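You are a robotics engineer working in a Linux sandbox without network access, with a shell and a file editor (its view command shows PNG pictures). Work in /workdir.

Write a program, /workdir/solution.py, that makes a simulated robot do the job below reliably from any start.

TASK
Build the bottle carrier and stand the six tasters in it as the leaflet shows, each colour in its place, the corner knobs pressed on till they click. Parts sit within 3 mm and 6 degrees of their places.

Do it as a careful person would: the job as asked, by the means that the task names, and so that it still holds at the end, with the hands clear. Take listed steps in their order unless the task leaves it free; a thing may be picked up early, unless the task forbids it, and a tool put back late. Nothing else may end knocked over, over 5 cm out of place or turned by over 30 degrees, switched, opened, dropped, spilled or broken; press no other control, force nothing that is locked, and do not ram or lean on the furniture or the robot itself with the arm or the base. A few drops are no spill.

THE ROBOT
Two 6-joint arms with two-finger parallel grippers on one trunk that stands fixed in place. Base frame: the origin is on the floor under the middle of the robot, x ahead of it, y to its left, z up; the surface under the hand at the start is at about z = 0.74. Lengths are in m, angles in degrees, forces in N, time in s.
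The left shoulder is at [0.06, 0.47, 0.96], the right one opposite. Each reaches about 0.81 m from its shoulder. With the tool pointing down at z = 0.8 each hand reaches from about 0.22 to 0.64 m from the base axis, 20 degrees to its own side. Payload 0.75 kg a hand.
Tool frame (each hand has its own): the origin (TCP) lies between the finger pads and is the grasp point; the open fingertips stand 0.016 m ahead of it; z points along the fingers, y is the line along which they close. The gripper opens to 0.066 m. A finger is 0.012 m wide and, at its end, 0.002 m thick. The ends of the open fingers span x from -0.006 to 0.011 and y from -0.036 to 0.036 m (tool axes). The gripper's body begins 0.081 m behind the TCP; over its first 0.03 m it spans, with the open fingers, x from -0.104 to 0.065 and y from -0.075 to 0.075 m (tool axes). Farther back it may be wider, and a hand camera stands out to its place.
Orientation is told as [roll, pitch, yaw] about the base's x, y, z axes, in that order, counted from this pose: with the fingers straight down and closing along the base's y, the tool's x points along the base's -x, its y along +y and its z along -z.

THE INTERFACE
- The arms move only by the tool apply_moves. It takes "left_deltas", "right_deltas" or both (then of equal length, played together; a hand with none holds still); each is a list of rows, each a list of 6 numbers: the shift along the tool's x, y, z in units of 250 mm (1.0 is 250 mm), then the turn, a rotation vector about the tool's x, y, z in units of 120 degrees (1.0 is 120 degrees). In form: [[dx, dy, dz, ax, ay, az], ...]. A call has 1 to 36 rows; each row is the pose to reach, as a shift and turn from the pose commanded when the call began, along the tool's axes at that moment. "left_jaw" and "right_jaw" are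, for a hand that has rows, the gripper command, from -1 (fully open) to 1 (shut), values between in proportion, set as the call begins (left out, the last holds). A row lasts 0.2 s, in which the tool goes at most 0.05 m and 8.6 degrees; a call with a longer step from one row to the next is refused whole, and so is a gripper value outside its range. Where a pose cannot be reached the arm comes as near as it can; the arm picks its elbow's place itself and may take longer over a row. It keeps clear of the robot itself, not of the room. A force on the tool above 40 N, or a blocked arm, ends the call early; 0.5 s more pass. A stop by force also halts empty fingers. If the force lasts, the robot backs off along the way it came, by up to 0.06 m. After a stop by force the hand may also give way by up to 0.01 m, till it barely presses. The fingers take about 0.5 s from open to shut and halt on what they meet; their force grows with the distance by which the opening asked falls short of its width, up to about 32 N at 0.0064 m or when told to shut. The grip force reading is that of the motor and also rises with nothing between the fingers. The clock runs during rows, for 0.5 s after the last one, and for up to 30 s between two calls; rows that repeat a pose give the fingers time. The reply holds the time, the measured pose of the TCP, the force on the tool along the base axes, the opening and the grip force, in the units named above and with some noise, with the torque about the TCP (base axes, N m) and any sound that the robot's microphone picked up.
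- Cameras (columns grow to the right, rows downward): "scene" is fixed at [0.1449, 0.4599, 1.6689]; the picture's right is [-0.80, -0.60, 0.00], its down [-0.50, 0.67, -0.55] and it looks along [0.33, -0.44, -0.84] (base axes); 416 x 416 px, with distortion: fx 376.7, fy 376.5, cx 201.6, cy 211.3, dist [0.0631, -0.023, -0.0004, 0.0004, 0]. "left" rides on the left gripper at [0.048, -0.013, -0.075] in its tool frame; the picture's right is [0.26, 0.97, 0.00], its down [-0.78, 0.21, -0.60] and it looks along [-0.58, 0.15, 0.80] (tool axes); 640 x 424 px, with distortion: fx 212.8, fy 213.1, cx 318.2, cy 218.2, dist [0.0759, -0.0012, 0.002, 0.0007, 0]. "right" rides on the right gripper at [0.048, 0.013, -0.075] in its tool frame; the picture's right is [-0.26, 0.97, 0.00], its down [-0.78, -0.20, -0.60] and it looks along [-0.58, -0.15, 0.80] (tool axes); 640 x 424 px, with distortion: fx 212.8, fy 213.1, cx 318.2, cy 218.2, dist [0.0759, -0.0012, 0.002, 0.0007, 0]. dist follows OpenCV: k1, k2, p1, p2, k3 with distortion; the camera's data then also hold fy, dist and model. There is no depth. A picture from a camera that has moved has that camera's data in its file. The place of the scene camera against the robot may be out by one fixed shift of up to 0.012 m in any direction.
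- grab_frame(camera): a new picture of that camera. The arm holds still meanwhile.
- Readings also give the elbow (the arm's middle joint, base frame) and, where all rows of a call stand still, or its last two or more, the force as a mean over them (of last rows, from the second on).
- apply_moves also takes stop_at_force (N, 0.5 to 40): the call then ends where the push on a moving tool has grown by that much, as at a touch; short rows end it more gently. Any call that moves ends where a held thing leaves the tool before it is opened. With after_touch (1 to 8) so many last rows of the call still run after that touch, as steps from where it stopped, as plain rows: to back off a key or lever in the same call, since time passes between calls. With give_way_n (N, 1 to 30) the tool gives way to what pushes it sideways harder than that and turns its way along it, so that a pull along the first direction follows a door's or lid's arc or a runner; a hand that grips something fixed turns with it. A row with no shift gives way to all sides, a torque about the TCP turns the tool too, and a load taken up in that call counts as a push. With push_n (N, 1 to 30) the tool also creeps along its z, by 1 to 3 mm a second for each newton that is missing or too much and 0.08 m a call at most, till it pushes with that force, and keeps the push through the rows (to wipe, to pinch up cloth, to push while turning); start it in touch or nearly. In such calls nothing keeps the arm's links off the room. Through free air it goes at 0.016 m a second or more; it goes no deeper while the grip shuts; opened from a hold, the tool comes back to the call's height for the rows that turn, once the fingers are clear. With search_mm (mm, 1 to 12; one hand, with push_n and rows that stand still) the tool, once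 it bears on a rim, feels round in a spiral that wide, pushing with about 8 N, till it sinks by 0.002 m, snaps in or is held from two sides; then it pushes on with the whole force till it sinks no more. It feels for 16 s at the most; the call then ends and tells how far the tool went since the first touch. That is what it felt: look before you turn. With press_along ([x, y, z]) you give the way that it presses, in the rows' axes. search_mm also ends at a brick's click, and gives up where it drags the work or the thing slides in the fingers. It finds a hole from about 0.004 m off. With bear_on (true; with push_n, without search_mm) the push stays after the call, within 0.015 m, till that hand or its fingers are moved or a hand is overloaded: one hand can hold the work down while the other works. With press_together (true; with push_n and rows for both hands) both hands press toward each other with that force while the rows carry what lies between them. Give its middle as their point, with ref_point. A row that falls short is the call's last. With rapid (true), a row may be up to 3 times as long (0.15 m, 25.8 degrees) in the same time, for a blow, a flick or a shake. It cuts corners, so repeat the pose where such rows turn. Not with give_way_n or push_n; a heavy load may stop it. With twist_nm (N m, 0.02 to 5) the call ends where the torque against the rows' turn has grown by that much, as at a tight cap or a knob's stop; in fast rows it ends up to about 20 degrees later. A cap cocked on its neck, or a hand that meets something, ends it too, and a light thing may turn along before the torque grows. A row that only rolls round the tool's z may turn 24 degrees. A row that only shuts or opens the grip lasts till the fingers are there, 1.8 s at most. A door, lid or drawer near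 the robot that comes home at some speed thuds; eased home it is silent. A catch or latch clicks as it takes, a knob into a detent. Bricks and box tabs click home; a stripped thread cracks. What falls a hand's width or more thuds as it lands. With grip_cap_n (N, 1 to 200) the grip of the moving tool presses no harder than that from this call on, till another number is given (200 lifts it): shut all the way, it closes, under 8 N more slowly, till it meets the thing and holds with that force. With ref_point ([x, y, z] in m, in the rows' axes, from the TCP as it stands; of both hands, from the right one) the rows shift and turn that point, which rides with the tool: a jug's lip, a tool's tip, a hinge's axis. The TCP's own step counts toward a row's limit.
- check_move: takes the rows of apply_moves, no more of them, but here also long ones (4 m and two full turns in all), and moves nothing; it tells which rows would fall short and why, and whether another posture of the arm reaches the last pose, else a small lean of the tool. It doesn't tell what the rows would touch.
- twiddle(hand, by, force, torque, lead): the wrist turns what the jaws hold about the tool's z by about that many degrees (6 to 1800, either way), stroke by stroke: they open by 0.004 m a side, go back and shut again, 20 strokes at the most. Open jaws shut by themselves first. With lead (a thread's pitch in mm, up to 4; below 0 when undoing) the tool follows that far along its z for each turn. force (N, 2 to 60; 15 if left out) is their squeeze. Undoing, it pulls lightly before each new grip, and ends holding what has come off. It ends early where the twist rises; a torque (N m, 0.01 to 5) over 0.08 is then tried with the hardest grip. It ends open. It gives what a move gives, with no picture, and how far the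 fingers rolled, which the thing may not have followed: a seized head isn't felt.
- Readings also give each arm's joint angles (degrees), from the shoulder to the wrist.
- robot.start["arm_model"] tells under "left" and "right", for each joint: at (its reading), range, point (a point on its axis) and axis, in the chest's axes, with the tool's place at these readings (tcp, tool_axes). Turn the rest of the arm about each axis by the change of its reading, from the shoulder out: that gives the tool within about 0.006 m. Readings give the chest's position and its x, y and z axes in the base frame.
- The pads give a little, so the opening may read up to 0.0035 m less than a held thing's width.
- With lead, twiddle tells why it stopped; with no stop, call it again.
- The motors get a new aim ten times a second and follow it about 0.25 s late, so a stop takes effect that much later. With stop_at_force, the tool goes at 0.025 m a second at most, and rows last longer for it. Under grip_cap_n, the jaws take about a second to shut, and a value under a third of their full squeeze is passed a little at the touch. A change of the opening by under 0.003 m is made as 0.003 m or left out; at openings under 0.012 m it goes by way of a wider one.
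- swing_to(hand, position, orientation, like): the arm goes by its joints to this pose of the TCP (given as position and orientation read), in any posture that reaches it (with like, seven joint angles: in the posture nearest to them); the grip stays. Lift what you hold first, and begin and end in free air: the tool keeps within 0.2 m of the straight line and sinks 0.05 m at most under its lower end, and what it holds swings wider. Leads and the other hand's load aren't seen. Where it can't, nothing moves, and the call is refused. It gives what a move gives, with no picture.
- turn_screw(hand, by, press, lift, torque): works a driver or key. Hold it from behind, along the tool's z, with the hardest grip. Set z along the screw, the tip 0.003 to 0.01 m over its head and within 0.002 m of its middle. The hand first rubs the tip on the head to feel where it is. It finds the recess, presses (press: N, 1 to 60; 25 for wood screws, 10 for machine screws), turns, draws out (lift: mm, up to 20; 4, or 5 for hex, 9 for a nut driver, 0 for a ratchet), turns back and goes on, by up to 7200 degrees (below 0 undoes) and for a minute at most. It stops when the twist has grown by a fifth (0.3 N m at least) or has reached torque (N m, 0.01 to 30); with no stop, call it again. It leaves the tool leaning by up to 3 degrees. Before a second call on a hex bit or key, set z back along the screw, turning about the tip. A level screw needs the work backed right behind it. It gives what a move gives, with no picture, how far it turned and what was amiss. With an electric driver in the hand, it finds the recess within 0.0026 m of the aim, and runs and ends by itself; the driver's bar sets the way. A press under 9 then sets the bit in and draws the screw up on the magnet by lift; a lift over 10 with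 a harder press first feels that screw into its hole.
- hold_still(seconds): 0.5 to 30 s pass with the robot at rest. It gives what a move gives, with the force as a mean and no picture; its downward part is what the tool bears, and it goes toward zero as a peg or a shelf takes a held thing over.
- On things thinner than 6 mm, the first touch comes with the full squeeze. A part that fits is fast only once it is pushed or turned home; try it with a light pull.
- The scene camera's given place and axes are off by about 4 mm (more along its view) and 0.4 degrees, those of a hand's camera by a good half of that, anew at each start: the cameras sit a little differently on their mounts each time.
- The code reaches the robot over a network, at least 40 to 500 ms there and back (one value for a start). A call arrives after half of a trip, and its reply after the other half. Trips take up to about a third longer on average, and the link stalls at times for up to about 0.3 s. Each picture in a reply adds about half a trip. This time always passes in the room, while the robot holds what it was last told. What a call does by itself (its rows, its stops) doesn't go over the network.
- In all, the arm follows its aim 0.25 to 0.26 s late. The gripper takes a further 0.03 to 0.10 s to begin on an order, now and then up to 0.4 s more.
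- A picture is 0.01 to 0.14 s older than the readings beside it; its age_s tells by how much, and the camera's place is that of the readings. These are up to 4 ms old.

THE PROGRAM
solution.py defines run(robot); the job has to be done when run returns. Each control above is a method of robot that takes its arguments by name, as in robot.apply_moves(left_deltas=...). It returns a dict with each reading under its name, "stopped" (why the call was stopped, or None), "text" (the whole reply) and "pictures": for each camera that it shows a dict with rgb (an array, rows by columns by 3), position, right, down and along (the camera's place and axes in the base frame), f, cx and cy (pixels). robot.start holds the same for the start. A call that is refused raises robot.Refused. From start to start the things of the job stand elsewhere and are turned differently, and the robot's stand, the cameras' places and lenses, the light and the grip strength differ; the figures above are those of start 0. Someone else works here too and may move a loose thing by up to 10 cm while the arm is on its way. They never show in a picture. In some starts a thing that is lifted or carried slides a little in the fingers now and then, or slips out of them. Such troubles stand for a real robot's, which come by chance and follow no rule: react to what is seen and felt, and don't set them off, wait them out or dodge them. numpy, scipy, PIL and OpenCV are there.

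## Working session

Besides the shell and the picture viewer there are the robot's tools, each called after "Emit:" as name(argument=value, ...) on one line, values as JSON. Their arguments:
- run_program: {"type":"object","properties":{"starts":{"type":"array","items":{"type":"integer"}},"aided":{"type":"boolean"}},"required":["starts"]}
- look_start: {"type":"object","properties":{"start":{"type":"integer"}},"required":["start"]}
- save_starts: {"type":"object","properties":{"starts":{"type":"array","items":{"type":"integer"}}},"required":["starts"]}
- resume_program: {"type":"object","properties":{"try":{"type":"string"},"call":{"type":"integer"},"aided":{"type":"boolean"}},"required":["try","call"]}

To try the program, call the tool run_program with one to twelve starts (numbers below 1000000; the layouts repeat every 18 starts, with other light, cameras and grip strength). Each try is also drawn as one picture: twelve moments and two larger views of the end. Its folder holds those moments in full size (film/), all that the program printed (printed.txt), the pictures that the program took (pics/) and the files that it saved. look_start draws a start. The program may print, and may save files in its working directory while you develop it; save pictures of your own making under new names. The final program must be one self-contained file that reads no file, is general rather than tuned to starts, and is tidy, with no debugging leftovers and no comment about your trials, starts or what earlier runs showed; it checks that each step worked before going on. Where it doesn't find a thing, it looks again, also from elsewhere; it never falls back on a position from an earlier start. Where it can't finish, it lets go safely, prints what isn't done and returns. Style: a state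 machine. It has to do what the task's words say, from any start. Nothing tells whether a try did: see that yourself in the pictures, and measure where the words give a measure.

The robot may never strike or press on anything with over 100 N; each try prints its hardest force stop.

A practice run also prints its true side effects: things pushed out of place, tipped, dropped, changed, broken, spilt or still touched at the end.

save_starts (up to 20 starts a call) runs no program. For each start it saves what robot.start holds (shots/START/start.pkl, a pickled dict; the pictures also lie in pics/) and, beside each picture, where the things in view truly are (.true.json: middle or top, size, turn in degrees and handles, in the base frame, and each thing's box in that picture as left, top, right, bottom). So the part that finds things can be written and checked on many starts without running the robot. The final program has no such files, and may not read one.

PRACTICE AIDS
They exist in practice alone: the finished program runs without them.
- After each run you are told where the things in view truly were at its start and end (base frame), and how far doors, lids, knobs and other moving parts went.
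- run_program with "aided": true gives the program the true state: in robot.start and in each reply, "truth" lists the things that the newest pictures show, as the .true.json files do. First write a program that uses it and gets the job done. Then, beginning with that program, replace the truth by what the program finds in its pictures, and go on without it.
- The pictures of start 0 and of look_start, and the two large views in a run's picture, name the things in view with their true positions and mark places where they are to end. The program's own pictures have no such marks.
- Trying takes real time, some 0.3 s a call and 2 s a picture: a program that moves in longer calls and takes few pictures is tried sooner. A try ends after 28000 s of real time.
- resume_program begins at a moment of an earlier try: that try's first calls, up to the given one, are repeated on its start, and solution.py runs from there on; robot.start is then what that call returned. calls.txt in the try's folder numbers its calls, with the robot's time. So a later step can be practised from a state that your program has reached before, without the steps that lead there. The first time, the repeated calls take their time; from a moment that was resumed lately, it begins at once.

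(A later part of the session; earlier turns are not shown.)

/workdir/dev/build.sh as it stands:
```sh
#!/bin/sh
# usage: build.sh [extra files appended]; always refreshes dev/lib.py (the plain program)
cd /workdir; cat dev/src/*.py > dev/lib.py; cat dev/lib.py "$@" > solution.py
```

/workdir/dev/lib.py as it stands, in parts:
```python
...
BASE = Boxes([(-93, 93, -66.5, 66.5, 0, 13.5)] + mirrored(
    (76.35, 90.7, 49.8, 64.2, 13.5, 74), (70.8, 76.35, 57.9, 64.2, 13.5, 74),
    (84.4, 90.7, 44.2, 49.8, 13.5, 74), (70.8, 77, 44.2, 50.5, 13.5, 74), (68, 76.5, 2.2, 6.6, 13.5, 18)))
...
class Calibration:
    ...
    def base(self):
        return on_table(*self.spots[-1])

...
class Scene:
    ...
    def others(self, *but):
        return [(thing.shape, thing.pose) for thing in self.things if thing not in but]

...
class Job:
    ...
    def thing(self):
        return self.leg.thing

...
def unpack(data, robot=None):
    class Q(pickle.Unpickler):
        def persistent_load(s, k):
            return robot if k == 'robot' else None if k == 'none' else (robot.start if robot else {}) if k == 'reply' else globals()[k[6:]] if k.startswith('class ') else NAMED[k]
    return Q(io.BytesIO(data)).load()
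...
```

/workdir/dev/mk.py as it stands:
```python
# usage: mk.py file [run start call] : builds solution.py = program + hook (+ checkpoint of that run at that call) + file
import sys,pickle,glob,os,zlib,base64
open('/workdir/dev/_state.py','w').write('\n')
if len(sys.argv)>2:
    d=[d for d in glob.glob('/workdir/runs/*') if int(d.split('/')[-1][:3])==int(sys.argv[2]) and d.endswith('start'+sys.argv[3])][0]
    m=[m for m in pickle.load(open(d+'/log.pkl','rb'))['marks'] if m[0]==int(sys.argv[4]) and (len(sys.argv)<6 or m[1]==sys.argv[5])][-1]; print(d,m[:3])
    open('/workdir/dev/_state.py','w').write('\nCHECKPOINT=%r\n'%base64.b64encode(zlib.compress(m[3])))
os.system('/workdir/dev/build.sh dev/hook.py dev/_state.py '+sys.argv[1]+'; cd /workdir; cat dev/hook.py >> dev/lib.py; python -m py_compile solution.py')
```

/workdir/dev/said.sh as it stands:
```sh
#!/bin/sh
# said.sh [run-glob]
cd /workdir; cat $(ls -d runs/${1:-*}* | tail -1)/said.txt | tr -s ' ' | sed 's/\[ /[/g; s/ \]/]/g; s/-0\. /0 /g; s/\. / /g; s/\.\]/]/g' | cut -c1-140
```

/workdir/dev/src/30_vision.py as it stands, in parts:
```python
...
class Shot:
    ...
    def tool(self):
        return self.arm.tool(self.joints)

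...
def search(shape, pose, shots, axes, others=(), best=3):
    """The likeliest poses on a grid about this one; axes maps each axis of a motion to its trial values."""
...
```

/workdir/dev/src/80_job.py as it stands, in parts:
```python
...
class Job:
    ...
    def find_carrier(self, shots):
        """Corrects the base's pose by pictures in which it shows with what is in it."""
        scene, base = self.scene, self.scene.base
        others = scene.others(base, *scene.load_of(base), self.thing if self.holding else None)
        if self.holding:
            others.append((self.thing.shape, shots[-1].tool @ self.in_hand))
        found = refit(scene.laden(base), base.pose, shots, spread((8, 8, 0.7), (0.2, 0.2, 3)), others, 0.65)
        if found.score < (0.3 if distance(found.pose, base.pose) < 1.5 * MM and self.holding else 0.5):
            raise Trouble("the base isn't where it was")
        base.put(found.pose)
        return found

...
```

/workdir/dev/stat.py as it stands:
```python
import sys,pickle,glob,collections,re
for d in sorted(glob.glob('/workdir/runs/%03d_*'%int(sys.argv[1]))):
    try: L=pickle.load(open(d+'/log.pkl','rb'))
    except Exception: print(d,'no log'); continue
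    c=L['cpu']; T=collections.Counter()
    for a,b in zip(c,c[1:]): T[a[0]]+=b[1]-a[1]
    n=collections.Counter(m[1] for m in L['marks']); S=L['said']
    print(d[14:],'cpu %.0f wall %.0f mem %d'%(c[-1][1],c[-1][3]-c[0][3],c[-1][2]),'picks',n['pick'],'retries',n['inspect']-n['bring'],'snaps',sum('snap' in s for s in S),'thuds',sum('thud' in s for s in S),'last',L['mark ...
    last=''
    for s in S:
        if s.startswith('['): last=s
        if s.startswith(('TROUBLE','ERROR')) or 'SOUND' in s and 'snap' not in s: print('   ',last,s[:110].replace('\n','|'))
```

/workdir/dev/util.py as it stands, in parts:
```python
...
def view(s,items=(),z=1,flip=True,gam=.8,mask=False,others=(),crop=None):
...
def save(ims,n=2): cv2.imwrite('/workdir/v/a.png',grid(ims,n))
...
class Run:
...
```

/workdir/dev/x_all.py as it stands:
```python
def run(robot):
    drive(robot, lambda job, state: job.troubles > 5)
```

```bash
cd /workdir; sed -i 's/if found.score < (0.3 if distance/if found.score < (0.42 if distance/' dev/src/80_job.py; python dev/mk.py dev/x_all.py
```

```text
(no output)
```

Emit:
run_program(starts=[22,23,25,26,29], aided=true)

```text
start 22: the program ran to its end; ended at 2270 s after 1027 calls; force stops 0; side effects: none; picture: runs/036_start22/film.png
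truly, at the start (base frame, m): carrier base middle [0.425, 0.033, 0.782], turned 38.0 degrees; side slat middle [0.3, 0.315, 0.765], turned -90.0 degrees; side slat middle [0.336, 0.315, 0.765], turned -90.0 degrees; side slat middle [0.372, 0.315, 0.765], turned -90.0 degrees; side slat middle [0.408, 0.315, 0.765], turned -90.0 degrees; long divider middle [0.444, 0.315, 0.772], turned -90.0 degrees; short divider middle [0.48, 0.315, 0.772], turned -90.0 degrees; short divider middle [0.516, 0.315, 0.772], turned -90.0 degrees; end board middle [0.552, 0.315, 0.78], turned -90.0 degrees; end board middle [0.588, 0.315, 0.78], turned -90.0 degrees; berry taster bottle middle [0.659, -0.166, 0.762], turned -98.0 degrees; ginger taster bottle middle [0.419, -0.36, 0.798], turned -27.0 degrees; lime taster bottle middle [0.615, -0.394, 0.788], turned -79.0 degrees; lime taster bottle middle [0.382, -0.24, 0.798], turned -11.0 degrees; ginger taster bottle middle [0.512, -0.147, 0.798], turned -138.0 degrees; berry taster bottle middle [0.615, -0.256, 0.788], turned -109.0 degrees
truly, at the end (base frame, m): carrier base middle [0.367, 0.041, 0.782], turned 70.0 degrees; side slat middle [0.418, 0.023, 0.769], turned -110.0 degrees; side slat middle [0.316, 0.059, 0.769], turned -110.0 degrees; side slat middle [0.418, 0.022, 0.799], turned -110.0 degrees; side slat middle [0.316, 0.059, 0.799], turned -110.0 degrees; long divider middle [0.367, 0.04, 0.776], turned -110.0 degrees; short divider middle [0.376, 0.065, 0.776], turned -20.0 degrees; short divider middle [0.358, 0.016, 0.776], turned 164.0 degrees; end board middle [0.394, 0.117, 0.784], turned -20.0 degrees; end board middle [0.34, -0.035, 0.784], turned 160.0 degrees; ginger taster bottle middle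 [0.343, 0.05, 0.802], turned 19.0 degrees; lime taster bottle middle [0.361, 0.099, 0.802], turned -34.0 degrees; lime taster bottle middle [0.375, -0.018, 0.802], turned -11.0 degrees; ginger taster bottle middle [0.392, 0.032, 0.802], turned -20.0 degrees; berry taster bottle middle [0.409, 0.082, 0.802], turned 167.0 degrees; corner knob middle [0.449, 0.1, 0.823], turned -120.0 degrees
bring: the right arm didn't get there: stopped in row 6 (right hand): the held thing left the tool; the commanded pose is now the measured one
bring: the right arm didn't get there: stopped in row 4 (right hand): the held thing left the tool; the commanded pose is now the measured one

start 23: the program ran to its end; ended at 1987 s after 759 calls; force stops 0; side effects: carrier slat3 is still touched; carrier slat0 does not stay where it was left; carrier slat2 does not stay where it was left; carrier base does not stay where it was left; carrier end1 does not stay where it was left; carrier slat1 does not stay where it was left; picture: runs/036_start23/film.png
truly, at the start (base frame, m): carrier base middle [0.488, 0.016, 0.782], turned -114.0 degrees; side slat middle [0.35, 0.259, 0.765], turned -88.0 degrees; side slat middle [0.386, 0.26, 0.765], turned -88.0 degrees; side slat middle [0.422, 0.261, 0.765], turned -88.0 degrees; side slat middle [0.458, 0.262, 0.765], turned -88.0 degrees; long divider middle [0.494, 0.263, 0.772], turned -88.0 degrees; short divider middle [0.53, 0.264, 0.772], turned -88.0 degrees; short divider middle [0.566, 0.265, 0.772], turned -88.0 degrees; end board middle [0.602, 0.266, 0.78], turned -88.0 degrees; end board middle [0.638, 0.267, 0.78], turned -88.0 degrees; berry taster bottle middle [0.617, -0.152, 0.798], turned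 -162.0 degrees; ginger taster bottle middle [0.573, -0.342, 0.798], turned -93.0 degrees; lime taster bottle middle [0.657, -0.256, 0.788], turned 25.0 degrees; lime taster bottle middle [0.335, -0.195, 0.788], turned 44.0 degrees; ginger taster bottle middle [0.533, -0.149, 0.798], turned 118.0 degrees; berry taster bottle middle [0.678, -0.353, 0.788], turned 104.0 degrees
truly, at the end (base frame, m): carrier base middle [0.447, 0.109, 0.938], turned 132.0 degrees; side slat middle [0.483, 0.148, 0.919], turned -49.0 degrees; side slat middle [0.406, 0.074, 0.931], turned -48.0 degrees; side slat middle [0.492, 0.144, 0.948], turned -48.0 degrees; side slat middle [0.416, 0.068, 0.972], turned -48.0 degrees; long divider middle [0.494, 0.263, 0.772], turned -89.0 degrees; short divider middle [0.53, 0.264, 0.772], turned -89.0 degrees; short divider middle [0.567, 0.265, 0.772], turned -89.0 degrees; end board middle [0.397, 0.166, 0.962], turned -136.0 degrees; end board middle [0.5, 0.051, 0.917], turned -136.0 degrees; berry taster bottle middle [0.617, -0.152, 0.798], turned -162.0 degrees; ginger taster bottle middle [0.573, -0.342, 0.798], turned -93.0 degrees; lime taster bottle middle [0.657, -0.256, 0.788], turned 25.0 degrees; lime taster bottle middle [0.335, -0.195, 0.788], turned 44.0 degrees; ginger taster bottle middle [0.533, -0.149, 0.798], turned 118.0 degrees; berry taster bottle middle [0.678, -0.353, 0.788], turned 104.0 degrees
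place_base: the base isn't where it was
inspect: the base isn't where it was
reroute: the base isn't where it was
reroute: the base isn't where it was
reroute: the base isn't where it was
reroute: the base isn't where it was

start 25: the program ran to its end; ended at 858 s after 306 calls; force stops 0; side effects: carrier slat1 is still touched; picture: runs/036_start25/film.png
truly, at the start (base frame, m): carrier base middle [0.532, -0.024, 0.782], turned 80.0 degrees; side slat middle [0.35, 0.219, 0.765], turned -93.0 degrees; side slat middle [0.386, 0.217, 0.765], turned -93.0 degrees; side slat middle [0.422, 0.215, 0.765], turned -93.0 degrees; side slat middle [0.458, 0.213, 0.765], turned -93.0 degrees; long divider middle [0.494, 0.211, 0.772], turned -93.0 degrees; short divider middle [0.53, 0.209, 0.772], turned -93.0 degrees; short divider middle [0.566, 0.207, 0.772], turned -93.0 degrees; end board middle [0.602, 0.205, 0.78], turned -93.0 degrees; end board middle [0.638, 0.203, 0.78], turned -93.0 degrees; berry taster bottle middle [0.35, -0.221, 0.788], turned -33.0 degrees; ginger taster bottle middle [0.402, -0.375, 0.798], turned 25.0 degrees; lime taster bottle middle [0.672, -0.267, 0.788], turned -69.0 degrees; lime taster bottle middle [0.433, -0.264, 0.798], turned -92.0 degrees; ginger taster bottle middle [0.52, -0.389, 0.798], turned -67.0 degrees; berry taster bottle middle [0.532, -0.277, 0.798], turned 126.0 degrees
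truly, at the end (base frame, m): carrier base middle [0.411, 0.029, 0.782], turned 5.0 degrees; side slat middle [0.407, 0.082, 0.769], turned 5.0 degrees; side slat middle [0.422, 0.014, 0.966], turned 128.0 degrees; side slat middle [0.418, 0.216, 0.765], turned -93.0 degrees; side slat middle [0.454, 0.214, 0.765], turned -93.0 degrees; long divider middle [0.49, 0.212, 0.772], turned -93.0 degrees; short divider middle [0.526, 0.21, 0.772], turned -93.0 degrees; short divider middle [0.562, 0.208, 0.772], turned -93.0 degrees; end board middle [0.331, 0.023, 0.784], turned -86.0 degrees; end board middle [0.492, 0.035, 0.784], turned -85.0 degrees; berry taster bottle middle [0.35, -0.221, 0.788], turned -33.0 degrees; ginger taster bottle middle [0.402, -0.375, 0.798], turned 25.0 degrees; lime taster bottle middle [0.672, -0.267, 0.788], turned -69.0 degrees; ginger taster bottle middle [0.52, -0.389, 0.798], turned -67.0 degrees; berry taster bottle middle [0.532, -0.277, 0.798], turned 126.0 degrees; corner knob middle [0.68, -0.345, 0.748], turned 33.0 degrees
inspect: the left arm can't reach along the line
reroute: there is no way on with the slat
reroute: there is no way on with the slat
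reroute: there is no way on with the slat
reroute: there is no way on with the slat
reroute: there is no way on with the slat

start 26: the program ran to its end; ended at 2225 s after 982 calls; force stops 0; side effects: none; picture: runs/036_start26/film.png
truly, at the start (base frame, m): carrier base middle [0.405, 0.047, 0.782], turned 11.0 degrees; side slat middle [0.314, 0.311, 0.765], turned -95.0 degrees; side slat middle [0.349, 0.307, 0.765], turned -95.0 degrees; side slat middle [0.385, 0.304, 0.765], turned -95.0 degrees; side slat middle [0.421, 0.3, 0.765], turned -95.0 degrees; long divider middle [0.457, 0.297, 0.772], turned -95.0 degrees; short divider middle [0.493, 0.293, 0.772], turned -95.0 degrees; short divider middle [0.529, 0.29, 0.772], turned -95.0 degrees; end board middle [0.564, 0.287, 0.78], turned -95.0 degrees; end board middle [0.6, 0.283, 0.78], turned -95.0 degrees; berry taster bottle middle [0.485, -0.314, 0.798], turned -52.0 degrees; ginger taster bottle middle [0.694, -0.327, 0.762], turned -94.0 degrees; lime taster bottle middle [0.424, -0.054, 0.765], turned -8.0 degrees; lime taster bottle middle [0.586, -0.249, 0.798], turned 156.0 degrees; ginger taster bottle middle [0.337, -0.302, 0.788], turned -154.0 degrees; berry taster bottle middle [0.454, -0.193, 0.798], turned -122.0 degrees
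truly, at the end (base frame, m): carrier base middle [0.368, 0.043, 0.782], turned 5.0 degrees; side slat middle [0.364, 0.097, 0.769], turned 5.0 degrees; side slat middle [0.373, -0.011, 0.769], turned 5.0 degrees; side slat middle [0.364, 0.097, 0.799], turned 5.0 degrees; side slat middle [0.372, -0.011, 0.799], turned 5.0 degrees; long divider middle [0.369, 0.043, 0.776], turned 5.0 degrees; short divider middle [0.395, 0.045, 0.776], turned 95.0 degrees; short divider middle [0.343, 0.041, 0.776], turned 95.0 degrees; end board middle [0.287, 0.036, 0.784], turned -85.0 degrees; end board middle [0.449, 0.05, 0.784], turned 95.0 degrees; berry taster bottle middle [0.424, 0.02, 0.802], turned -37.0 degrees; ginger taster bottle middle [0.372, 0.016, 0.802], turned -50.0 degrees; lime taster bottle middle [0.318, 0.013, 0.802], turned -75.0 degrees; lime taster bottle middle [0.42, 0.075, 0.802], turned -159.0 degrees; ginger taster bottle middle [0.368, 0.069, 0.802], turned -109.0 degrees; berry taster bottle middle [0.316, 0.067, 0.802], turned -62.0 degrees
pick: the knob isn't where it was

start 29: the program ran to its end; ended at 2661 s after 1005 calls; force stops 0; side effects: none; picture: runs/036_start29/film.png
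truly, at the start (base frame, m): carrier base middle [0.567, -0.012, 0.782], turned -31.0 degrees; side slat middle [0.368, 0.345, 0.765], turned -94.0 degrees; side slat middle [0.404, 0.342, 0.765], turned -94.0 degrees; side slat middle [0.439, 0.34, 0.765], turned -94.0 degrees; side slat middle [0.475, 0.337, 0.765], turned -94.0 degrees; long divider middle [0.511, 0.335, 0.772], turned -94.0 degrees; short divider middle [0.547, 0.332, 0.772], turned -94.0 degrees; short divider middle [0.583, 0.33, 0.772], turned -94.0 degrees; end board middle [0.619, 0.327, 0.78], turned -94.0 degrees; end board middle [0.655, 0.324, 0.78], turned -94.0 degrees; berry taster bottle middle [0.677, -0.318, 0.788], turned -71.0 degrees; ginger taster bottle middle [0.519, -0.292, 0.798], turned -110.0 degrees; lime taster bottle middle [0.607, -0.276, 0.798], turned -166.0 degrees; lime taster bottle middle [0.541, -0.205, 0.798], turned -56.0 degrees; ginger taster bottle middle [0.437, -0.163, 0.798], turned 9.0 degrees; berry taster bottle middle [0.358, -0.315, 0.788], turned 86.0 degrees
truly, at the end (base frame, m): carrier base middle [0.385, 0.077, 0.782], turned -99.0 degrees; side slat middle [0.332, 0.086, 0.769], turned -99.0 degrees; side slat middle [0.439, 0.068, 0.799], turned -99.0 degrees; side slat middle [0.331, 0.085, 0.799], turned -99.0 degrees; long divider middle [0.385, 0.077, 0.776], turned -99.0 degrees; short divider middle [0.389, 0.102, 0.776], turned -9.0 degrees; short divider middle [0.381, 0.051, 0.776], turned -9.0 degrees; end board middle [0.398, 0.157, 0.784], turned 171.0 degrees; end board middle [0.372, -0.003, 0.784], turned -9.0 degrees; berry taster bottle middle [0.351, 0.028, 0.802], turned -41.0 degrees; ginger taster bottle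 middle [0.412, 0.074, 0.802], turned -46.0 degrees; lime taster bottle middle [0.367, 0.134, 0.802], turned -106.0 degrees; lime taster bottle middle [0.403, 0.022, 0.802], turned -41.0 degrees; ginger taster bottle middle [0.36, 0.083, 0.802], turned -125.0 degrees; berry taster bottle middle [0.422, 0.123, 0.802], turned -49.0 degrees; corner knob middle [0.342, 0.169, 0.823], turned -52.0 degrees
place_base: the left camera doesn't show the base clearly
```

```bash
cd /workdir; export OMP_NUM_THREADS=1; python dev/stat.py 36 1; dev/said.sh 036_start23 | awk '/pick slat/{n++} n>=4' | head -90
```

```text
036_start22 cpu 219 wall 1127 mem 456 picks 26 retries 1 snaps 4 thuds 0 last finish {'choose': 83, 'take_stock': 30, 'calibrate': 22, 'dip': 17, 'place_base': 17, 'lower': 13, 'aim': 10}
    [661 bring red bottle r pic189] TROUBLE bring the right arm didn't get there: stopped in row 6 (right hand): the held thing left the tool; the
    [942 bring red bottle r pic269] TROUBLE bring the right arm didn't get there: stopped in row 4 (right hand): the held thing left the tool; the
036_start23 cpu 216 wall 944 mem 479 picks 7 retries 13 snaps 0 thuds 0 last recover {'place_base': 92, 'calibrate': 53, 'take_stock': 22, 'lower': 10, 'aim': 9, 'choose': 8, 'dip': 7}
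    [64 place_base  pic29] TROUBLE place_base the base isn't where it was
    [742 inspect slat l pic232] TROUBLE inspect the base isn't where it was
    [744 reroute slat l pic233] TROUBLE reroute the base isn't where it was
    [748 reroute slat l pic234] TROUBLE reroute the base isn't where it was
    [752 reroute slat l pic235] TROUBLE reroute the base isn't where it was
    [756 reroute slat l pic236] TROUBLE reroute the base isn't where it was
036_start25 cpu 98 wall 443 mem 418 picks 4 retries 2 snaps 0 thuds 0 last recover {'place_base': 37, 'calibrate': 26, 'take_stock': 19, 'choose': 6, 'dip': 2, 'aim': 2, 'reroute': 2}
    [285 inspect slat l pic92] TROUBLE inspect the left arm can't reach along the line
    [287 reroute slat l pic92] TROUBLE reroute there is no way on with the slat
    [291 reroute slat l pic93] TROUBLE reroute there is no way on with the slat
    [295 reroute slat l pic94] TROUBLE reroute there is no way on with the slat
    [299 reroute slat l pic95] TROUBLE reroute there is no way on with the slat
    [303 reroute slat l pic96] TROUBLE reroute there is no way on with the slat
036_start26 cpu 281 wall 1178 mem 418 picks 26 retries 4 snaps 4 thuds 0 last finish {'choose': 154, 'take_stock': 26, 'place_base': 23, 'calibrate': 20, 'dip': 14, 'aim': 10, 'inspect': 8}
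    [512 pick knob r pic152] TROUBLE pick the knob isn't where it was
036_start29 cpu 276 wall 1245 mem 436 picks 22 retries 8 snaps 4 thuds 0 last finish {'choose': 87, 'place_base': 65, 'calibrate': 41, 'take_stock': 24, 'dip': 14, 'aim': 12, 'inspect': 10}
    [102 place_base  pic42] TROUBLE place_base the left camera doesn't show the base clearly
[590 pick slat l pic193]
 find_again pic193 0.77 139 [-0.2 0.7 -0.1 -0.5 0.1 -0.2]
 find_again pic194 0.76 148 [-0.2 0.5 -0.2 0.7 -0.1 0]
 find_again pic194 0.75 285 [0.1 -0.1 -0.2 -0.1 0 -0]
[598 bring slat l pic195]
[599 inspect slat l pic195]
 pic195 n600 [20.3 0.5 48.3 0 6.7 0.1] B0.79 [0.1 -0.1 0.1] H0.78 [-1.2 -3.7 6.5] F -0.5 T dz4 t0
[600 aim slat l pic196]
 pic196 n603 [2.2 -2.6 40.3 -1.2 -1.6 0.1] B0.79 [-0.6 0 -0.1] H0.79 F -2.6 T dz5 t7
 pic197 n617 [2.8 -4.2 47 -1.7 -1 -0] B0.78 [-0.1 -0.2 0] H0.65 F -2.2 T dz5 t6
 pic198 n619 [2.7 -3.5 46.7 -1.5 -1 0] B0.80 [0 0 -0] H0.72 F -0.5 T dz5 t6
[619 dip slat l pic199]
 pic199 n621 [2.2 0.9 28.5 0.5 -1.8 0.1] B0.80 [0.1 0.2 -0] H0.83 [0.9 3.1 -1.9] F 0.0 T dz1 t1
[621 inspect slat l pic200]
 pic200 n624 [23.7 1.2 53.2 -0.5 1 0.3] B0.77 [0.4 0.3 -0.1] H0.76 F -1.2 T dz1 t1
[624 aim slat l pic201]
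 pic201 n632 [2.3 -1.8 42.8 -1 -0.7 0.2] B0.80 [-0.5 -0.4 -0.1] H0.82 F -2.2 T dz0 t2
 pic202 n637 [1.6 -2.4 43 -1.1 -0.7 0] B0.78 [0 0.2 0] H0.83 F -2.5 T dz1 t2
[637 dip slat l pic203]
 pic203 n639 [1.4 -2.4 30.3 -0.4 -0.4 0.1] B0.80 [0.1 0.5 -0] H0.77 F 7.7 T dz1 t0
[639 inspect slat l pic204]
 pic204 n642 [23.3 1.5 57.9 -0.1 0.5 -0] B0.77 [0.3 -0.6 0.1] H0.75 F -1.7 T dz0 t0
[642 aim slat l pic205]
 pic205 n645 [1.8 -3.4 42.1 -0.8 -0.9 0] B0.77 [-0.3 0.2 -0.1] H0.77 F -2.2 T dz1 t2
[645 dip slat l pic206]
 pic206 n647 [-0.8 -0.7 29.8 0.4 -1.2 0.1] B0.80 [0.3 0.3 0] H0.89 [-0.1 1.1 -1.4] F 0.6 T dz-1 t1
[647 inspect slat l pic207]
 pic207 n650 [20.3 -0.4 54.3 -0.3 1.2 -0] B0.80 [0 -0.4 0.1] H0.77 F -0.8 T dz-0 t2
[650 aim slat l pic208]
 pic208 n660 [2 -3 41.4 -1 -0.8 0.2] B0.80 [-0.2 0.3 -0.1] H0.67 F -1.9 T dz0 t1
 pic209 n673 [1.4 -4.2 45.5 -1.4 -0.7 0.2] B0.78 [0 0.1 -0] H0.54 F -1.0 T dz-0 t2
[673 dip slat l pic210]
 pic210 n675 [0.8 -0.1 26.5 0.2 -1.9 0.1] B0.80 [0 0 0] H0.77 [0.2 2.1 -2.1] F 0.3 T dz-2 t1
[675 inspect slat l pic211]
 pic211 n678 [21.1 0.3 53 -0.1 2.9 0.3] B0.78 [-0.6 0.5 -0.2] H0.81 [-0.3 -2.6 3] F -1.1 T dz0 t3
[678 aim slat l pic212]
 pic212 n681 [-1.7 -2.7 34.1 -0.9 4.9 0.1] B0.79 [-0.1 0.1 -0.1] H0.70 [-0.5 -5 5.4] F -2.8 T dz5 t1
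[681 inspect slat l pic213]
 pic213 n684 [25 -0.4 61.3 -0.4 -6.4 0] B0.79 [0.1 0.3 0.1] H0.89 [0.6 5.5 -6.3] F -1.2 T dz0 t6
[684 aim slat l pic214]
 pic214 n689 [1.5 -2.4 47.9 -1.1 -1.4 0.2] B0.76 [-0.1 -0.3 -0.1] H0.81 F -1.2 T dz-1 t2
[689 dip slat l pic215]
 pic215 n691 [-1.5 2.2 30.5 0.6 -0.1 0.2] B0.75 [-0.1 0.1 -0] H0.83 F 6.9 T dz1 t0
[691 inspect slat l pic216]
 pic216 n694 [21.9 0.9 54.2 -0.6 0.4 0] B0.77 [0.3 -0.2 0.1] H0.89 F -1.8 T dz0 t0
[694 aim slat l pic217]
 pic217 n699 [3.2 -2.9 43.2 -1 -0.8 0.2] B0.82 [-0.4 0.1 -0.1] H0.73 F -2.4 T dz0 t1
[699 dip slat l pic218]
 pic218 n701 [0 0.5 22.7 1 2.2 0.2] B0.80 [0 0 0] H0.63 [-0.4 -1.8 2] F 0.3 T dz4 t3
 pic219 n703 [1.8 -0.9 10.7 -0.2 0.9 -0.1] B0.72 [0.1 0.1 0.2] H0.69 [-0.1 -2.7 1.1] F 0.1 T dz9 t9
[703 lower slat l pic220]
 pic220 n706 [5.2 -0.7 12.5 -0.5 -8.4 0] B0.76 [-0.1 -0.4 0] H0.82 [0.4 5.7 -7.9] F 6.3 T dz3 t12
 pic221 n708 [0.5 -0.3 21.7 -0.1 -0.1 -0.5] B0.80 [0 0 0.2] H0.58 F 0.0 T dz4 t5
 pic222 n711 [6.2 -0.9 13.4 -0.7 -9.2 -0.3] B0.74 [0 -0.3 0.1] H0.72 [2.2 5 -8.8] F 8.8 T dz2 t12
 pic223 n713 [0.8 0.6 24.1 -0.4 -0.2 -0.1] B0.74 [0.1 0.1 -0.3] H0.57 F -0.3 T dz2 t3
 pic224 n716 [1.7 -0.5 6.1 -0.4 -0.4 0] B0.78 [0.1 0 0] H0.66 F 4.7 T dz2 t4
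 pic225 n718 [1.5 1 9.9 0.3 -0.3 -0.3] B0.68 [-0.8 -0.5 0.4] H0.52 F -2.2 T dz3 t3
 pic226 n721 [1.6 -1.5 5 -0.5 -0.1 0.3] B0.65 [0.1 -0.1 -0.3] H0.59 F 3.7 T dz2 t3
 pic227 n723 [2 0.4 6.4 0.3 0 0.4] B0.68 [-0.8 0.2 -0.4] H0.59 F -4.7 T dz3 t3
[724 check slat l pic228]
 find_again pic229 0.64 245 [1 -3.3 -2.9 2.1 0.8 -1.5]
[730 choose slat l pic230]
[730 pick slat l pic230]
 find_again pic230 0.85 150 [-1 3.6 -0.6 -3.7 -14.1 0]
 find_again pic231 0.69 152 [-0.8 1.2 -1.1 4.3 -2 0]
 find_again pic231 0.85 283 [0.4 0.9 0 3.3 0.2 0]
[741 bring slat l pic232]
[742 inspect slat l pic232]
TROUBLE inspect the base isn't where it was
[743 recover slat l pic233]
[744 reroute slat l pic233]
TROUBLE reroute the base isn't where it was
[747 recover slat l pic234]
[748 reroute slat l pic234]
TROUBLE reroute the base isn't where it was
[751 recover slat l pic235]
[752 reroute slat l pic235]
TROUBLE reroute the base isn't where it was
[755 recover slat l pic236]
[756 reroute slat l pic236]
TROUBLE reroute the base isn't where it was
```

```bash
cd /workdir; export OMP_NUM_THREADS=1; cat > dev/obs.py <<'E'
# obs.py run start pics... : overlays of carrier and held thing
from util import *
R=Run(int(sys.argv[1]),int(sys.argv[2]),final=False); ims=[]
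for i in map(int,sys.argv[3:]):
    s=R[i]
    if i in R.log.get('obs',{}):
        job=unpack(R.log['obs'][i]); S=job.scene; held=(job.thing.shape,s.tool@job.in_hand)
        im=view(s,[(BASE,S.base.pose),held],z=1,others=[held]+S.others(S.base,job.thing))
    else: im=view(s)
    cv2.putText(im,str(i),(5,20),0,.7,(0,255,255),2); ims.append(im)
save(ims,2)
E
python dev/obs.py 36 23 195 203 218 220 227 229
```

```text
(no output)
```

View /workdir/v/a.png

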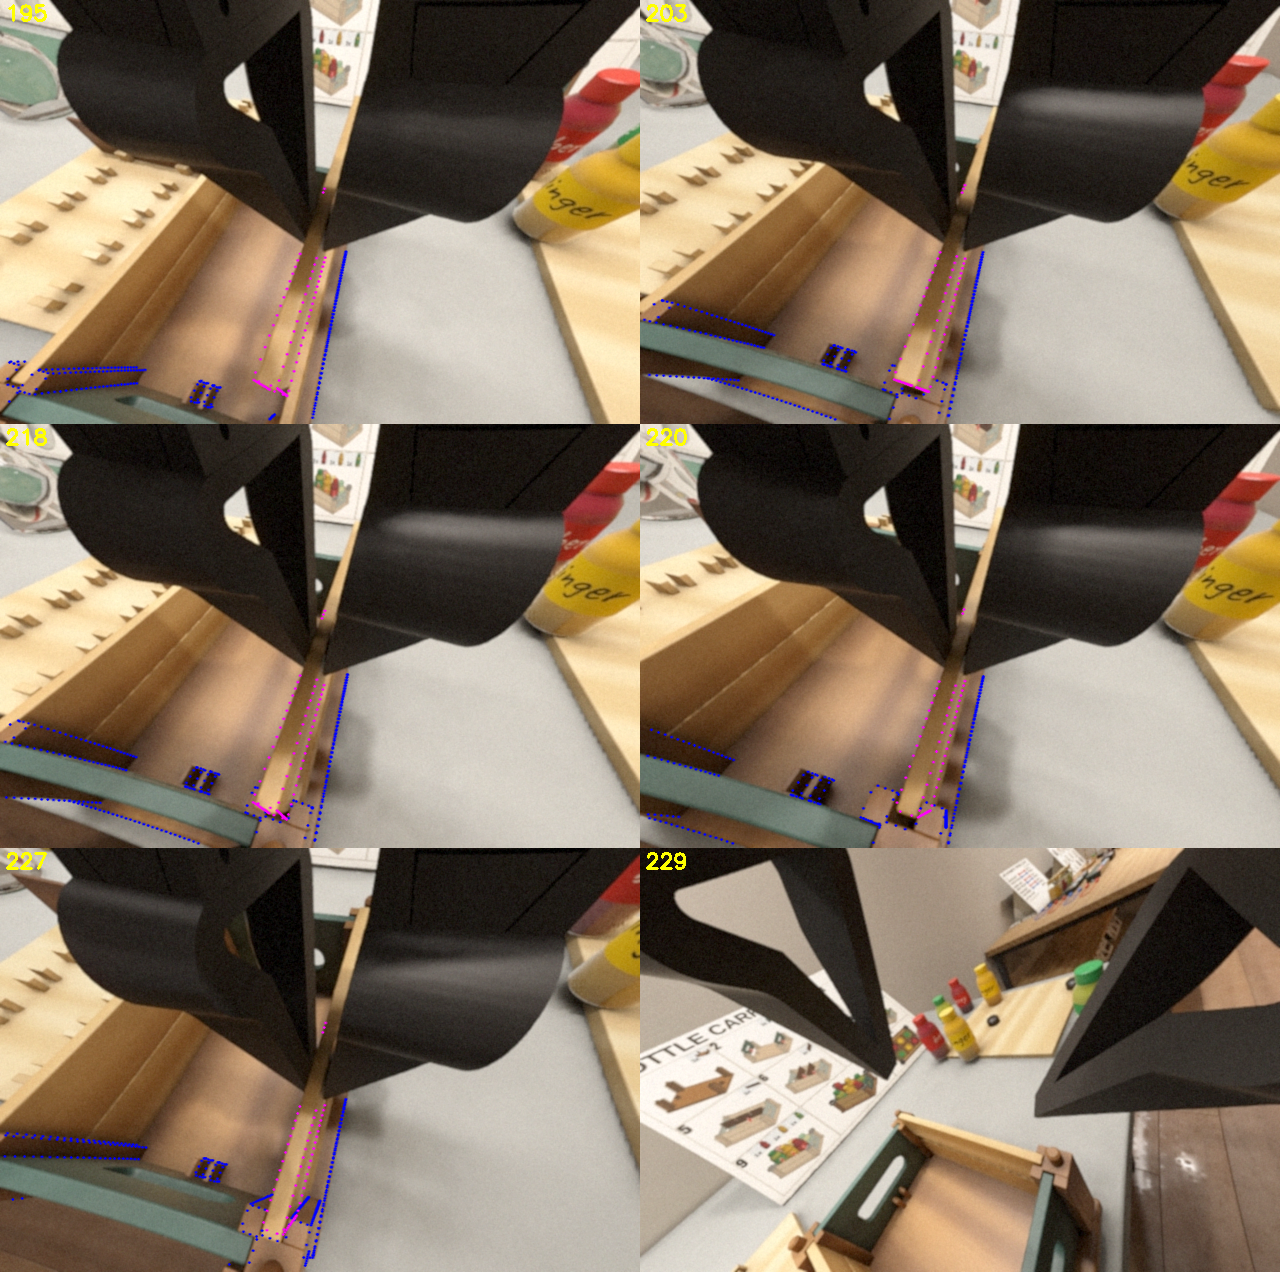

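```bash
cd /workdir; cat > dev/retry.py <<'E'
import sys,glob,re,collections
for n in sys.argv[1:]:
  for d in sorted(glob.glob('/workdir/runs/%03d_*'%int(n))):
    try: S=open(d+'/said.txt').read().split('\n')
    except Exception: continue
    out=[];cur=None
    for s in S:
        m=re.match(r'\[(\d+) (\w+) (.*) (\w) pic(\d+)\]',s)
        if m:
            if m[2]=='bring': cur=[''.join(w[0] for w in m[3].split()).upper() if 'bottle' not in m[3] else 'b',m[4],0,0,int(m[1]),0,0]; out.append(cur)
            if m[2]=='dip': cur[2]+=1
            if m[2]=='inspect': cur[3]+=1
            if m[2] in('check','press') and cur and not cur[5]: cur[5]=int(m[1])-cur[4]
    print(d[14:],' '.join(f'{c[0]}{"" if c[1]=="l" else "r"}:{c[2]}'+(f'+{c[3]-c[2]}' if c[3]>c[2] else '') for c in out))
E
python dev/retry.py 31 32 33 36
```

```text
031_start0 EB:1 EB:1 S:1+1 S:2 S:1 S:1 LD:1 SD:1 SD:1+2 Kr:1 Kr:1 Kr:1
031_start10 EB:1 EB:1 S:1 S:2+1 S:1 S:2 LD:1 SD:1 SD:1 Kr:1 Kr:1
031_start3 EB:1 EB:1 S:1 S:1 S:1 S:1 LD:1 SD:2 SD:2 Kr:1 Kr:1 Kr:1
031_start9 EB:1 EB:1 S:1 S:1 S:1 S:1 LD:1 SD:2 SD:1 Kr:1 Kr:1 K:1 K:1 br:1 b:1
033_start18 EB:1 EB:1 S:1 S:1 S:1 S:1 LD:1 SD:1 SD:1 Kr:1 Kr:1 Kr:1 K:1 br:1 br:1 br:1 br:1 br:1 br:1
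033_start21 EB:1 EB:1 S:1+1 S:1 S:1+7 S:1+2 LD:1 SD:1 SD:1 Kr:1 Kr:1 Kr:1 Kr:1 br:1 b:1 b:1 b:1 b:1 b:1
033_start27 EB:1 EB:1 S:1 S:1 S:1 S:1 LD:1 SD:1 SD:1 Kr:1 K:1 Kr:1 K:1 br:1 b:1 br:1 br:1 br:1 b:1
033_start28 EB:1 EB:2 S:1 S:1 S:1 S:1 LD:1+10 SD:1 SD:1 Kr:1 Kr:1 Kr:1 Kr:1 br:1 br:1 br:1+1 br:1 br:1 br:1
036_start22 EB:1 EB:2 S:1 S:1 S:1 S:1 LD:1 SD:1 SD:1 Kr:1 Kr:1 Kr:1 Kr:3 br:1 br:1 br:0 b:1 br:1 b:1 br:1 br:0 br:1
036_start23 EB:1 EB:1 S:1 S:7 S:2 S:6+1 S:0+1
036_start25 EB:2 EB:1 S:1 S:1+1
036_start26 EB:3 EB:1 S:1 S:1 S:1+1 S:2 LD:1 SD:1 SD:1 Kr:1 Kr:1 Kr:1 Kr:1 br:1 br:1 br:1 br:1 br:1 br:1
036_start29 EB:1 EB:1 S:1 S:3+4 S:1 S:1+2 LD:1 SD:1 SD:1 Kr:1 Kr:1 Kr:1 K:1 br:1 br:1 b:1 br:1 br:1 br:1
```

```bash
cd /workdir; dev/said.sh 036_start25 | tail -n 32 | head -22; dev/said.sh 036_start22 | grep -A12 -B3 'TROUBLE' | cut -c1-110 | head -50
```

```text
[249 check slat l pic84]
 find_again pic85 0.99 225 [-0.9 -0.6 -2.2 1.7 0.4 -0.1]
[255 choose slat l pic86]
[255 pick slat l pic86]
 find_again pic86 0.91 138 [0.3 0.5 -0.1 0.4 -0.4 -0.5]
 find_again pic87 0.90 200 [-0.3 -0.5 0.2 0 0.1 0.5]
 find_again pic87 0.86 342 [0.2 0 -0.1 -0.1 0 -0]
[263 bring slat l pic88]
[264 inspect slat l pic88]
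 pic88 n267 [5.4 3.8 79 0.2 -2.4 -5.8] B0.85 [5.6 -8 5.2] H0.79 [-0.1 -2.2 -2.8] F -2.9 T dz-7 t6
[267 aim slat l pic89]
 pic89 n281 [1.5 -3.6 75.2 -1.3 -0.9 -0.3] B0.86 [0 0.2 0.3] H0.71 F -1.9 T dz-4 t3
[281 dip slat l pic90]
 pic90 n283 [-1 -0.1 47.1 0.6 -0.3 -0.3] B0.88 [-0.2 0.3 0] H0.81 [0.4 -5.1 -0.5] F 0.8 T dz6 t8
 pic91 n285 [2.5 -0.9 41 -0.2 -7.7 -0.7] B0.87 [-0.2 0.5 0.4] H0.82 [1.8 3.5 -7.5] F -1.6 T dz6 t12
[285 inspect slat l pic92]
TROUBLE inspect the left arm can't reach along the line
[286 recover slat l pic92]
[287 reroute slat l pic92]
TROUBLE reroute there is no way on with the slat
[290 recover slat l pic93]
[291 reroute slat l pic93]
 find_again pic188 0.77 261 [0 -0.8 0.7 0.3 -0.3 0]
 find_again pic188 0.77 472 [0 0.4 -0.6 -0.3 0 0]
[661 bring red bottle r pic189]
TROUBLE bring the right arm didn't get there: stopped in row 6 (right hand): the held thing left the tool; the
[662 recover red bottle r pic189]
[672 survey red bottle r pic189]
[708 take_stock red bottle r pic206]
[713 choose red bottle r pic208]
[713 pick red bottle r pic208]
 find_again pic208 0.71 208 [0.2 -0.7 -0.7 1 0 -0]
 find_again pic209 0.71 249 [-0.1 -0.3 -0.3 0 -0.1 -0]
 find_again pic209 0.74 458 [0 -0.1 0.1 0.2 0 -0]
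[726 set_down red bottle r pic210]
 find_again pic211 0.79 275 [1 1.3 0.4 -0.3 -0.2 -0]
[735 choose red bottle r pic212]
[735 pick red bottle r pic212]
--
 find_again pic268 0.87 238 [0.1 -0.2 0.2 0.6 -0.2 -0]
 find_again pic268 0.86 468 [0 0.1 -0.1 -0.2 0.2 0]
[942 bring red bottle r pic269]
TROUBLE bring the right arm didn't get there: stopped in row 4 (right hand): the held thing left the tool; the
[943 recover red bottle r pic269]
[953 survey red bottle r pic269]
[989 take_stock red bottle r pic286]
[994 choose red bottle r pic288]
[994 pick red bottle r pic288]
 find_again pic288 0.85 233 [-0.2 -0.4 1.6 0.2 0.1 -0]
 find_again pic289 0.82 237 [-0.3 -0.2 -0.3 0.6 -0.3 -0]
 find_again pic289 0.85 461 [0.1 0.1 0.2 0 -0.2 -0]
[1006 bring red bottle r pic290]
[1007 inspect red bottle r pic290]
 pic290 n1008 [-2 -0.2 81.3 0 0.5 0.2] B0.78 [0.8 -0.1 -0.1] H0.81 F -2.2 T dz-1 t1
[1008 aim red bottle r pic291]
```

```bash
cd /workdir; cat > dev/slides.py <<'E'
import sys,glob,re
for n in sys.argv[1:]:
  for d in sorted(glob.glob('/workdir/runs/%03d_*'%int(n))):
    try: S=open(d+'/said.txt').read().split('\n')
    except Exception: continue
    out=[]
    for i,s in enumerate(S[:-3]):
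        m=re.match(r'\[(\d+) bring (.*) (\w) pic',s)
        if m:
            o=[x for x in S[i+1:i+4] if x.startswith('  pic')]
            if not o: continue
            t=re.search(r'T dz(-?\d+) t(\d+)',o[0]); h=re.search(r'H[\d.]+ \[(.*?)\]',o[0])
            if h or t and (abs(int(t[1]))>3 or int(t[2])>3): out.append(f"{m[2]}@{m[1]} est[{' '.join(h[1].split()) if h else ''}] {t[0] if t else ''}")
    print(d[14:],'; '.join(out))
E
python dev/slides.py 30 31 32 33 36
```

```text
030_start0 slat@202 est[0.7 -1.1 1.9] T dz-0 t3
030_start1 end board@152 est[0.7 -4.6 0.1] T dz0 t0; slat@184 est[-0.4 -5.4 7.6] T dz4 t4; knob@609 est[-1.2 2.1 1.3] ; green bottle@787 est[-0.3 1. -0.3] T dz1 t2
030_start2 slat@342 est[-0.3 4. -0.9] T dz2 t2; knob@576 est[-1.1 3.2 -0.9] ; yellow bottle@800 est[-2.8 2.2 -0.3] T dz-3 t1; red bottle@833 est[3.5 -3.5 -5.1] T dz0 t3
030_start5 slat@277 est[0.7 0.9 -1.1] T dz-0 t0; slat@308 est[-0.2 -1.4 2.1] T dz0 t2
031_start0 slat@177 est[-0.6 -1.4 3.3] T dz1 t3; slat@257 est[-0.6 -1.3 2.1] T dz0 t3; short divider@393 est[-0.7 -5. 3.8] T dz1 t5; knob@487 est[-0.9 2.6 -1.7] 
031_start10 end board@137 est[0.3 -3.7 -0.2] T dz4 t1; short divider@405 est[0.7 -2.3 -0.5] T dz3 t0
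031_start3 short divider@393 est[0.3 -2.5 -0.4] T dz3 t0; short divider@439 est[-0.3 -4. 2.4] T dz2 t3; knob@485 est[-1. 2.6 3.4] ; knob@525 est[0.8 2.3 -1.] 
031_start9 long divider@289 est[0.1 -2.7 -0.3] T dz3 t0; short divider@358 est[-0.3 -2.4 -0.6] T dz3 t1; knob@519 est[1.9 -2. -6.5] 
033_start18 end board@109 est[0.4 -8. -0.2] T dz2 t1; slat@185 est[-0. 1.9 -1.4] T dz-1 t0; short divider@388 est[0.4 -3.5 3.4] T dz2 t3; knob@583 est[0.3 -2.6 -4.5] 
033_start21 short divider@546 est[-0.9 -4.8 9.5] T dz-0 t11; green bottle@820 est[1.3 1.4 -3.2] T dz-2 t0
033_start27 end board@220 est[-0.3 -3. -0.] T dz4 t0; short divider@418 est[0.2 -3.2 -0.5] T dz3 t0; short divider@447 est[-0. 0.9 -1.9] T dz-1 t0; red bottle@695 est[1.7 0.5 -2.2] T dz1 t2; green bottle@738 est[-1.7 -0.8 1.6] T dz-2 t3
033_start28 end board@111 est[0.9 -2.5 -0.5] T dz3 t1; end board@147 est[0.4 -3. -0.7] T dz3 t1; short divider@468 est[-1.7 -2.4 3.6] T dz1 t3; yellow bottle@977 est[-1.2 1. 1.1] T dz-2 t1; green bottle@1005 est[-0.9 -2.6 0.3] T dz2 t1; red bottle@1103 est[0. -7. -0.1] T dz2 t1
036_start22 end board@138 est[0.1 -2.9 -0.4] T dz4 t1; long divider@322 est[0.2 -3.5 -0.5] T dz4 t1; short divider@350 est[-0.3 -2.1 3.6] T dz1 t4; short divider@383 est[-0.2 -3.2 2.7] T dz3 t3; green bottle@874 est[0.4 -5.4 -0.3] T dz0 t1
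036_start23 slat@403 est[-1.2 -3.2 5.3] T dz4 t1; slat@598 est[-1.2 -3.7 6.5] T dz4 t0
036_start25 slat@230 est[0.2 1.8 -1.2] T dz-1 t1; slat@263 est[-0.1 -2.2 -2.8] T dz-7 t6
036_start26 end board@173 est[0. -2.9 -0.2] T dz3 t1; slat@201 est[-0.2 1.3 -1.4] T dz-0 t0; slat@264 est[0.2 -1.7 1.4] T dz2 t0; slat@315 est[-0.5 -2.2 3.4] T dz1 t4; long divider@381 est[-2.7 -10.9 5.5] T dz1 t6; short divider@456 est[-0.5 -3.3 5.1] T dz1 t6; green bottle@896 est[1.1 -2.9 -0.1] T dz-0 t1
036_start29 end board@295 est[-1.7 -9.9 1.1] T dz3 t1; slat@325 est[-0.3 -7.2 6.9] T dz1 t7; slat@356 est[-0.9 -3. 4.3] T dz3 t1; slat@479 est[-1. -8.7 10.7] T dz-8 t18; red bottle@891 est[-0.7 2.4 0.3] T dz1 t1; red bottle@926 est[-1.2 0.6 1.6] T dz2 t1; yellow bottle@956 est[0.7 -1.9 -1.6] T dz-3 t1
```

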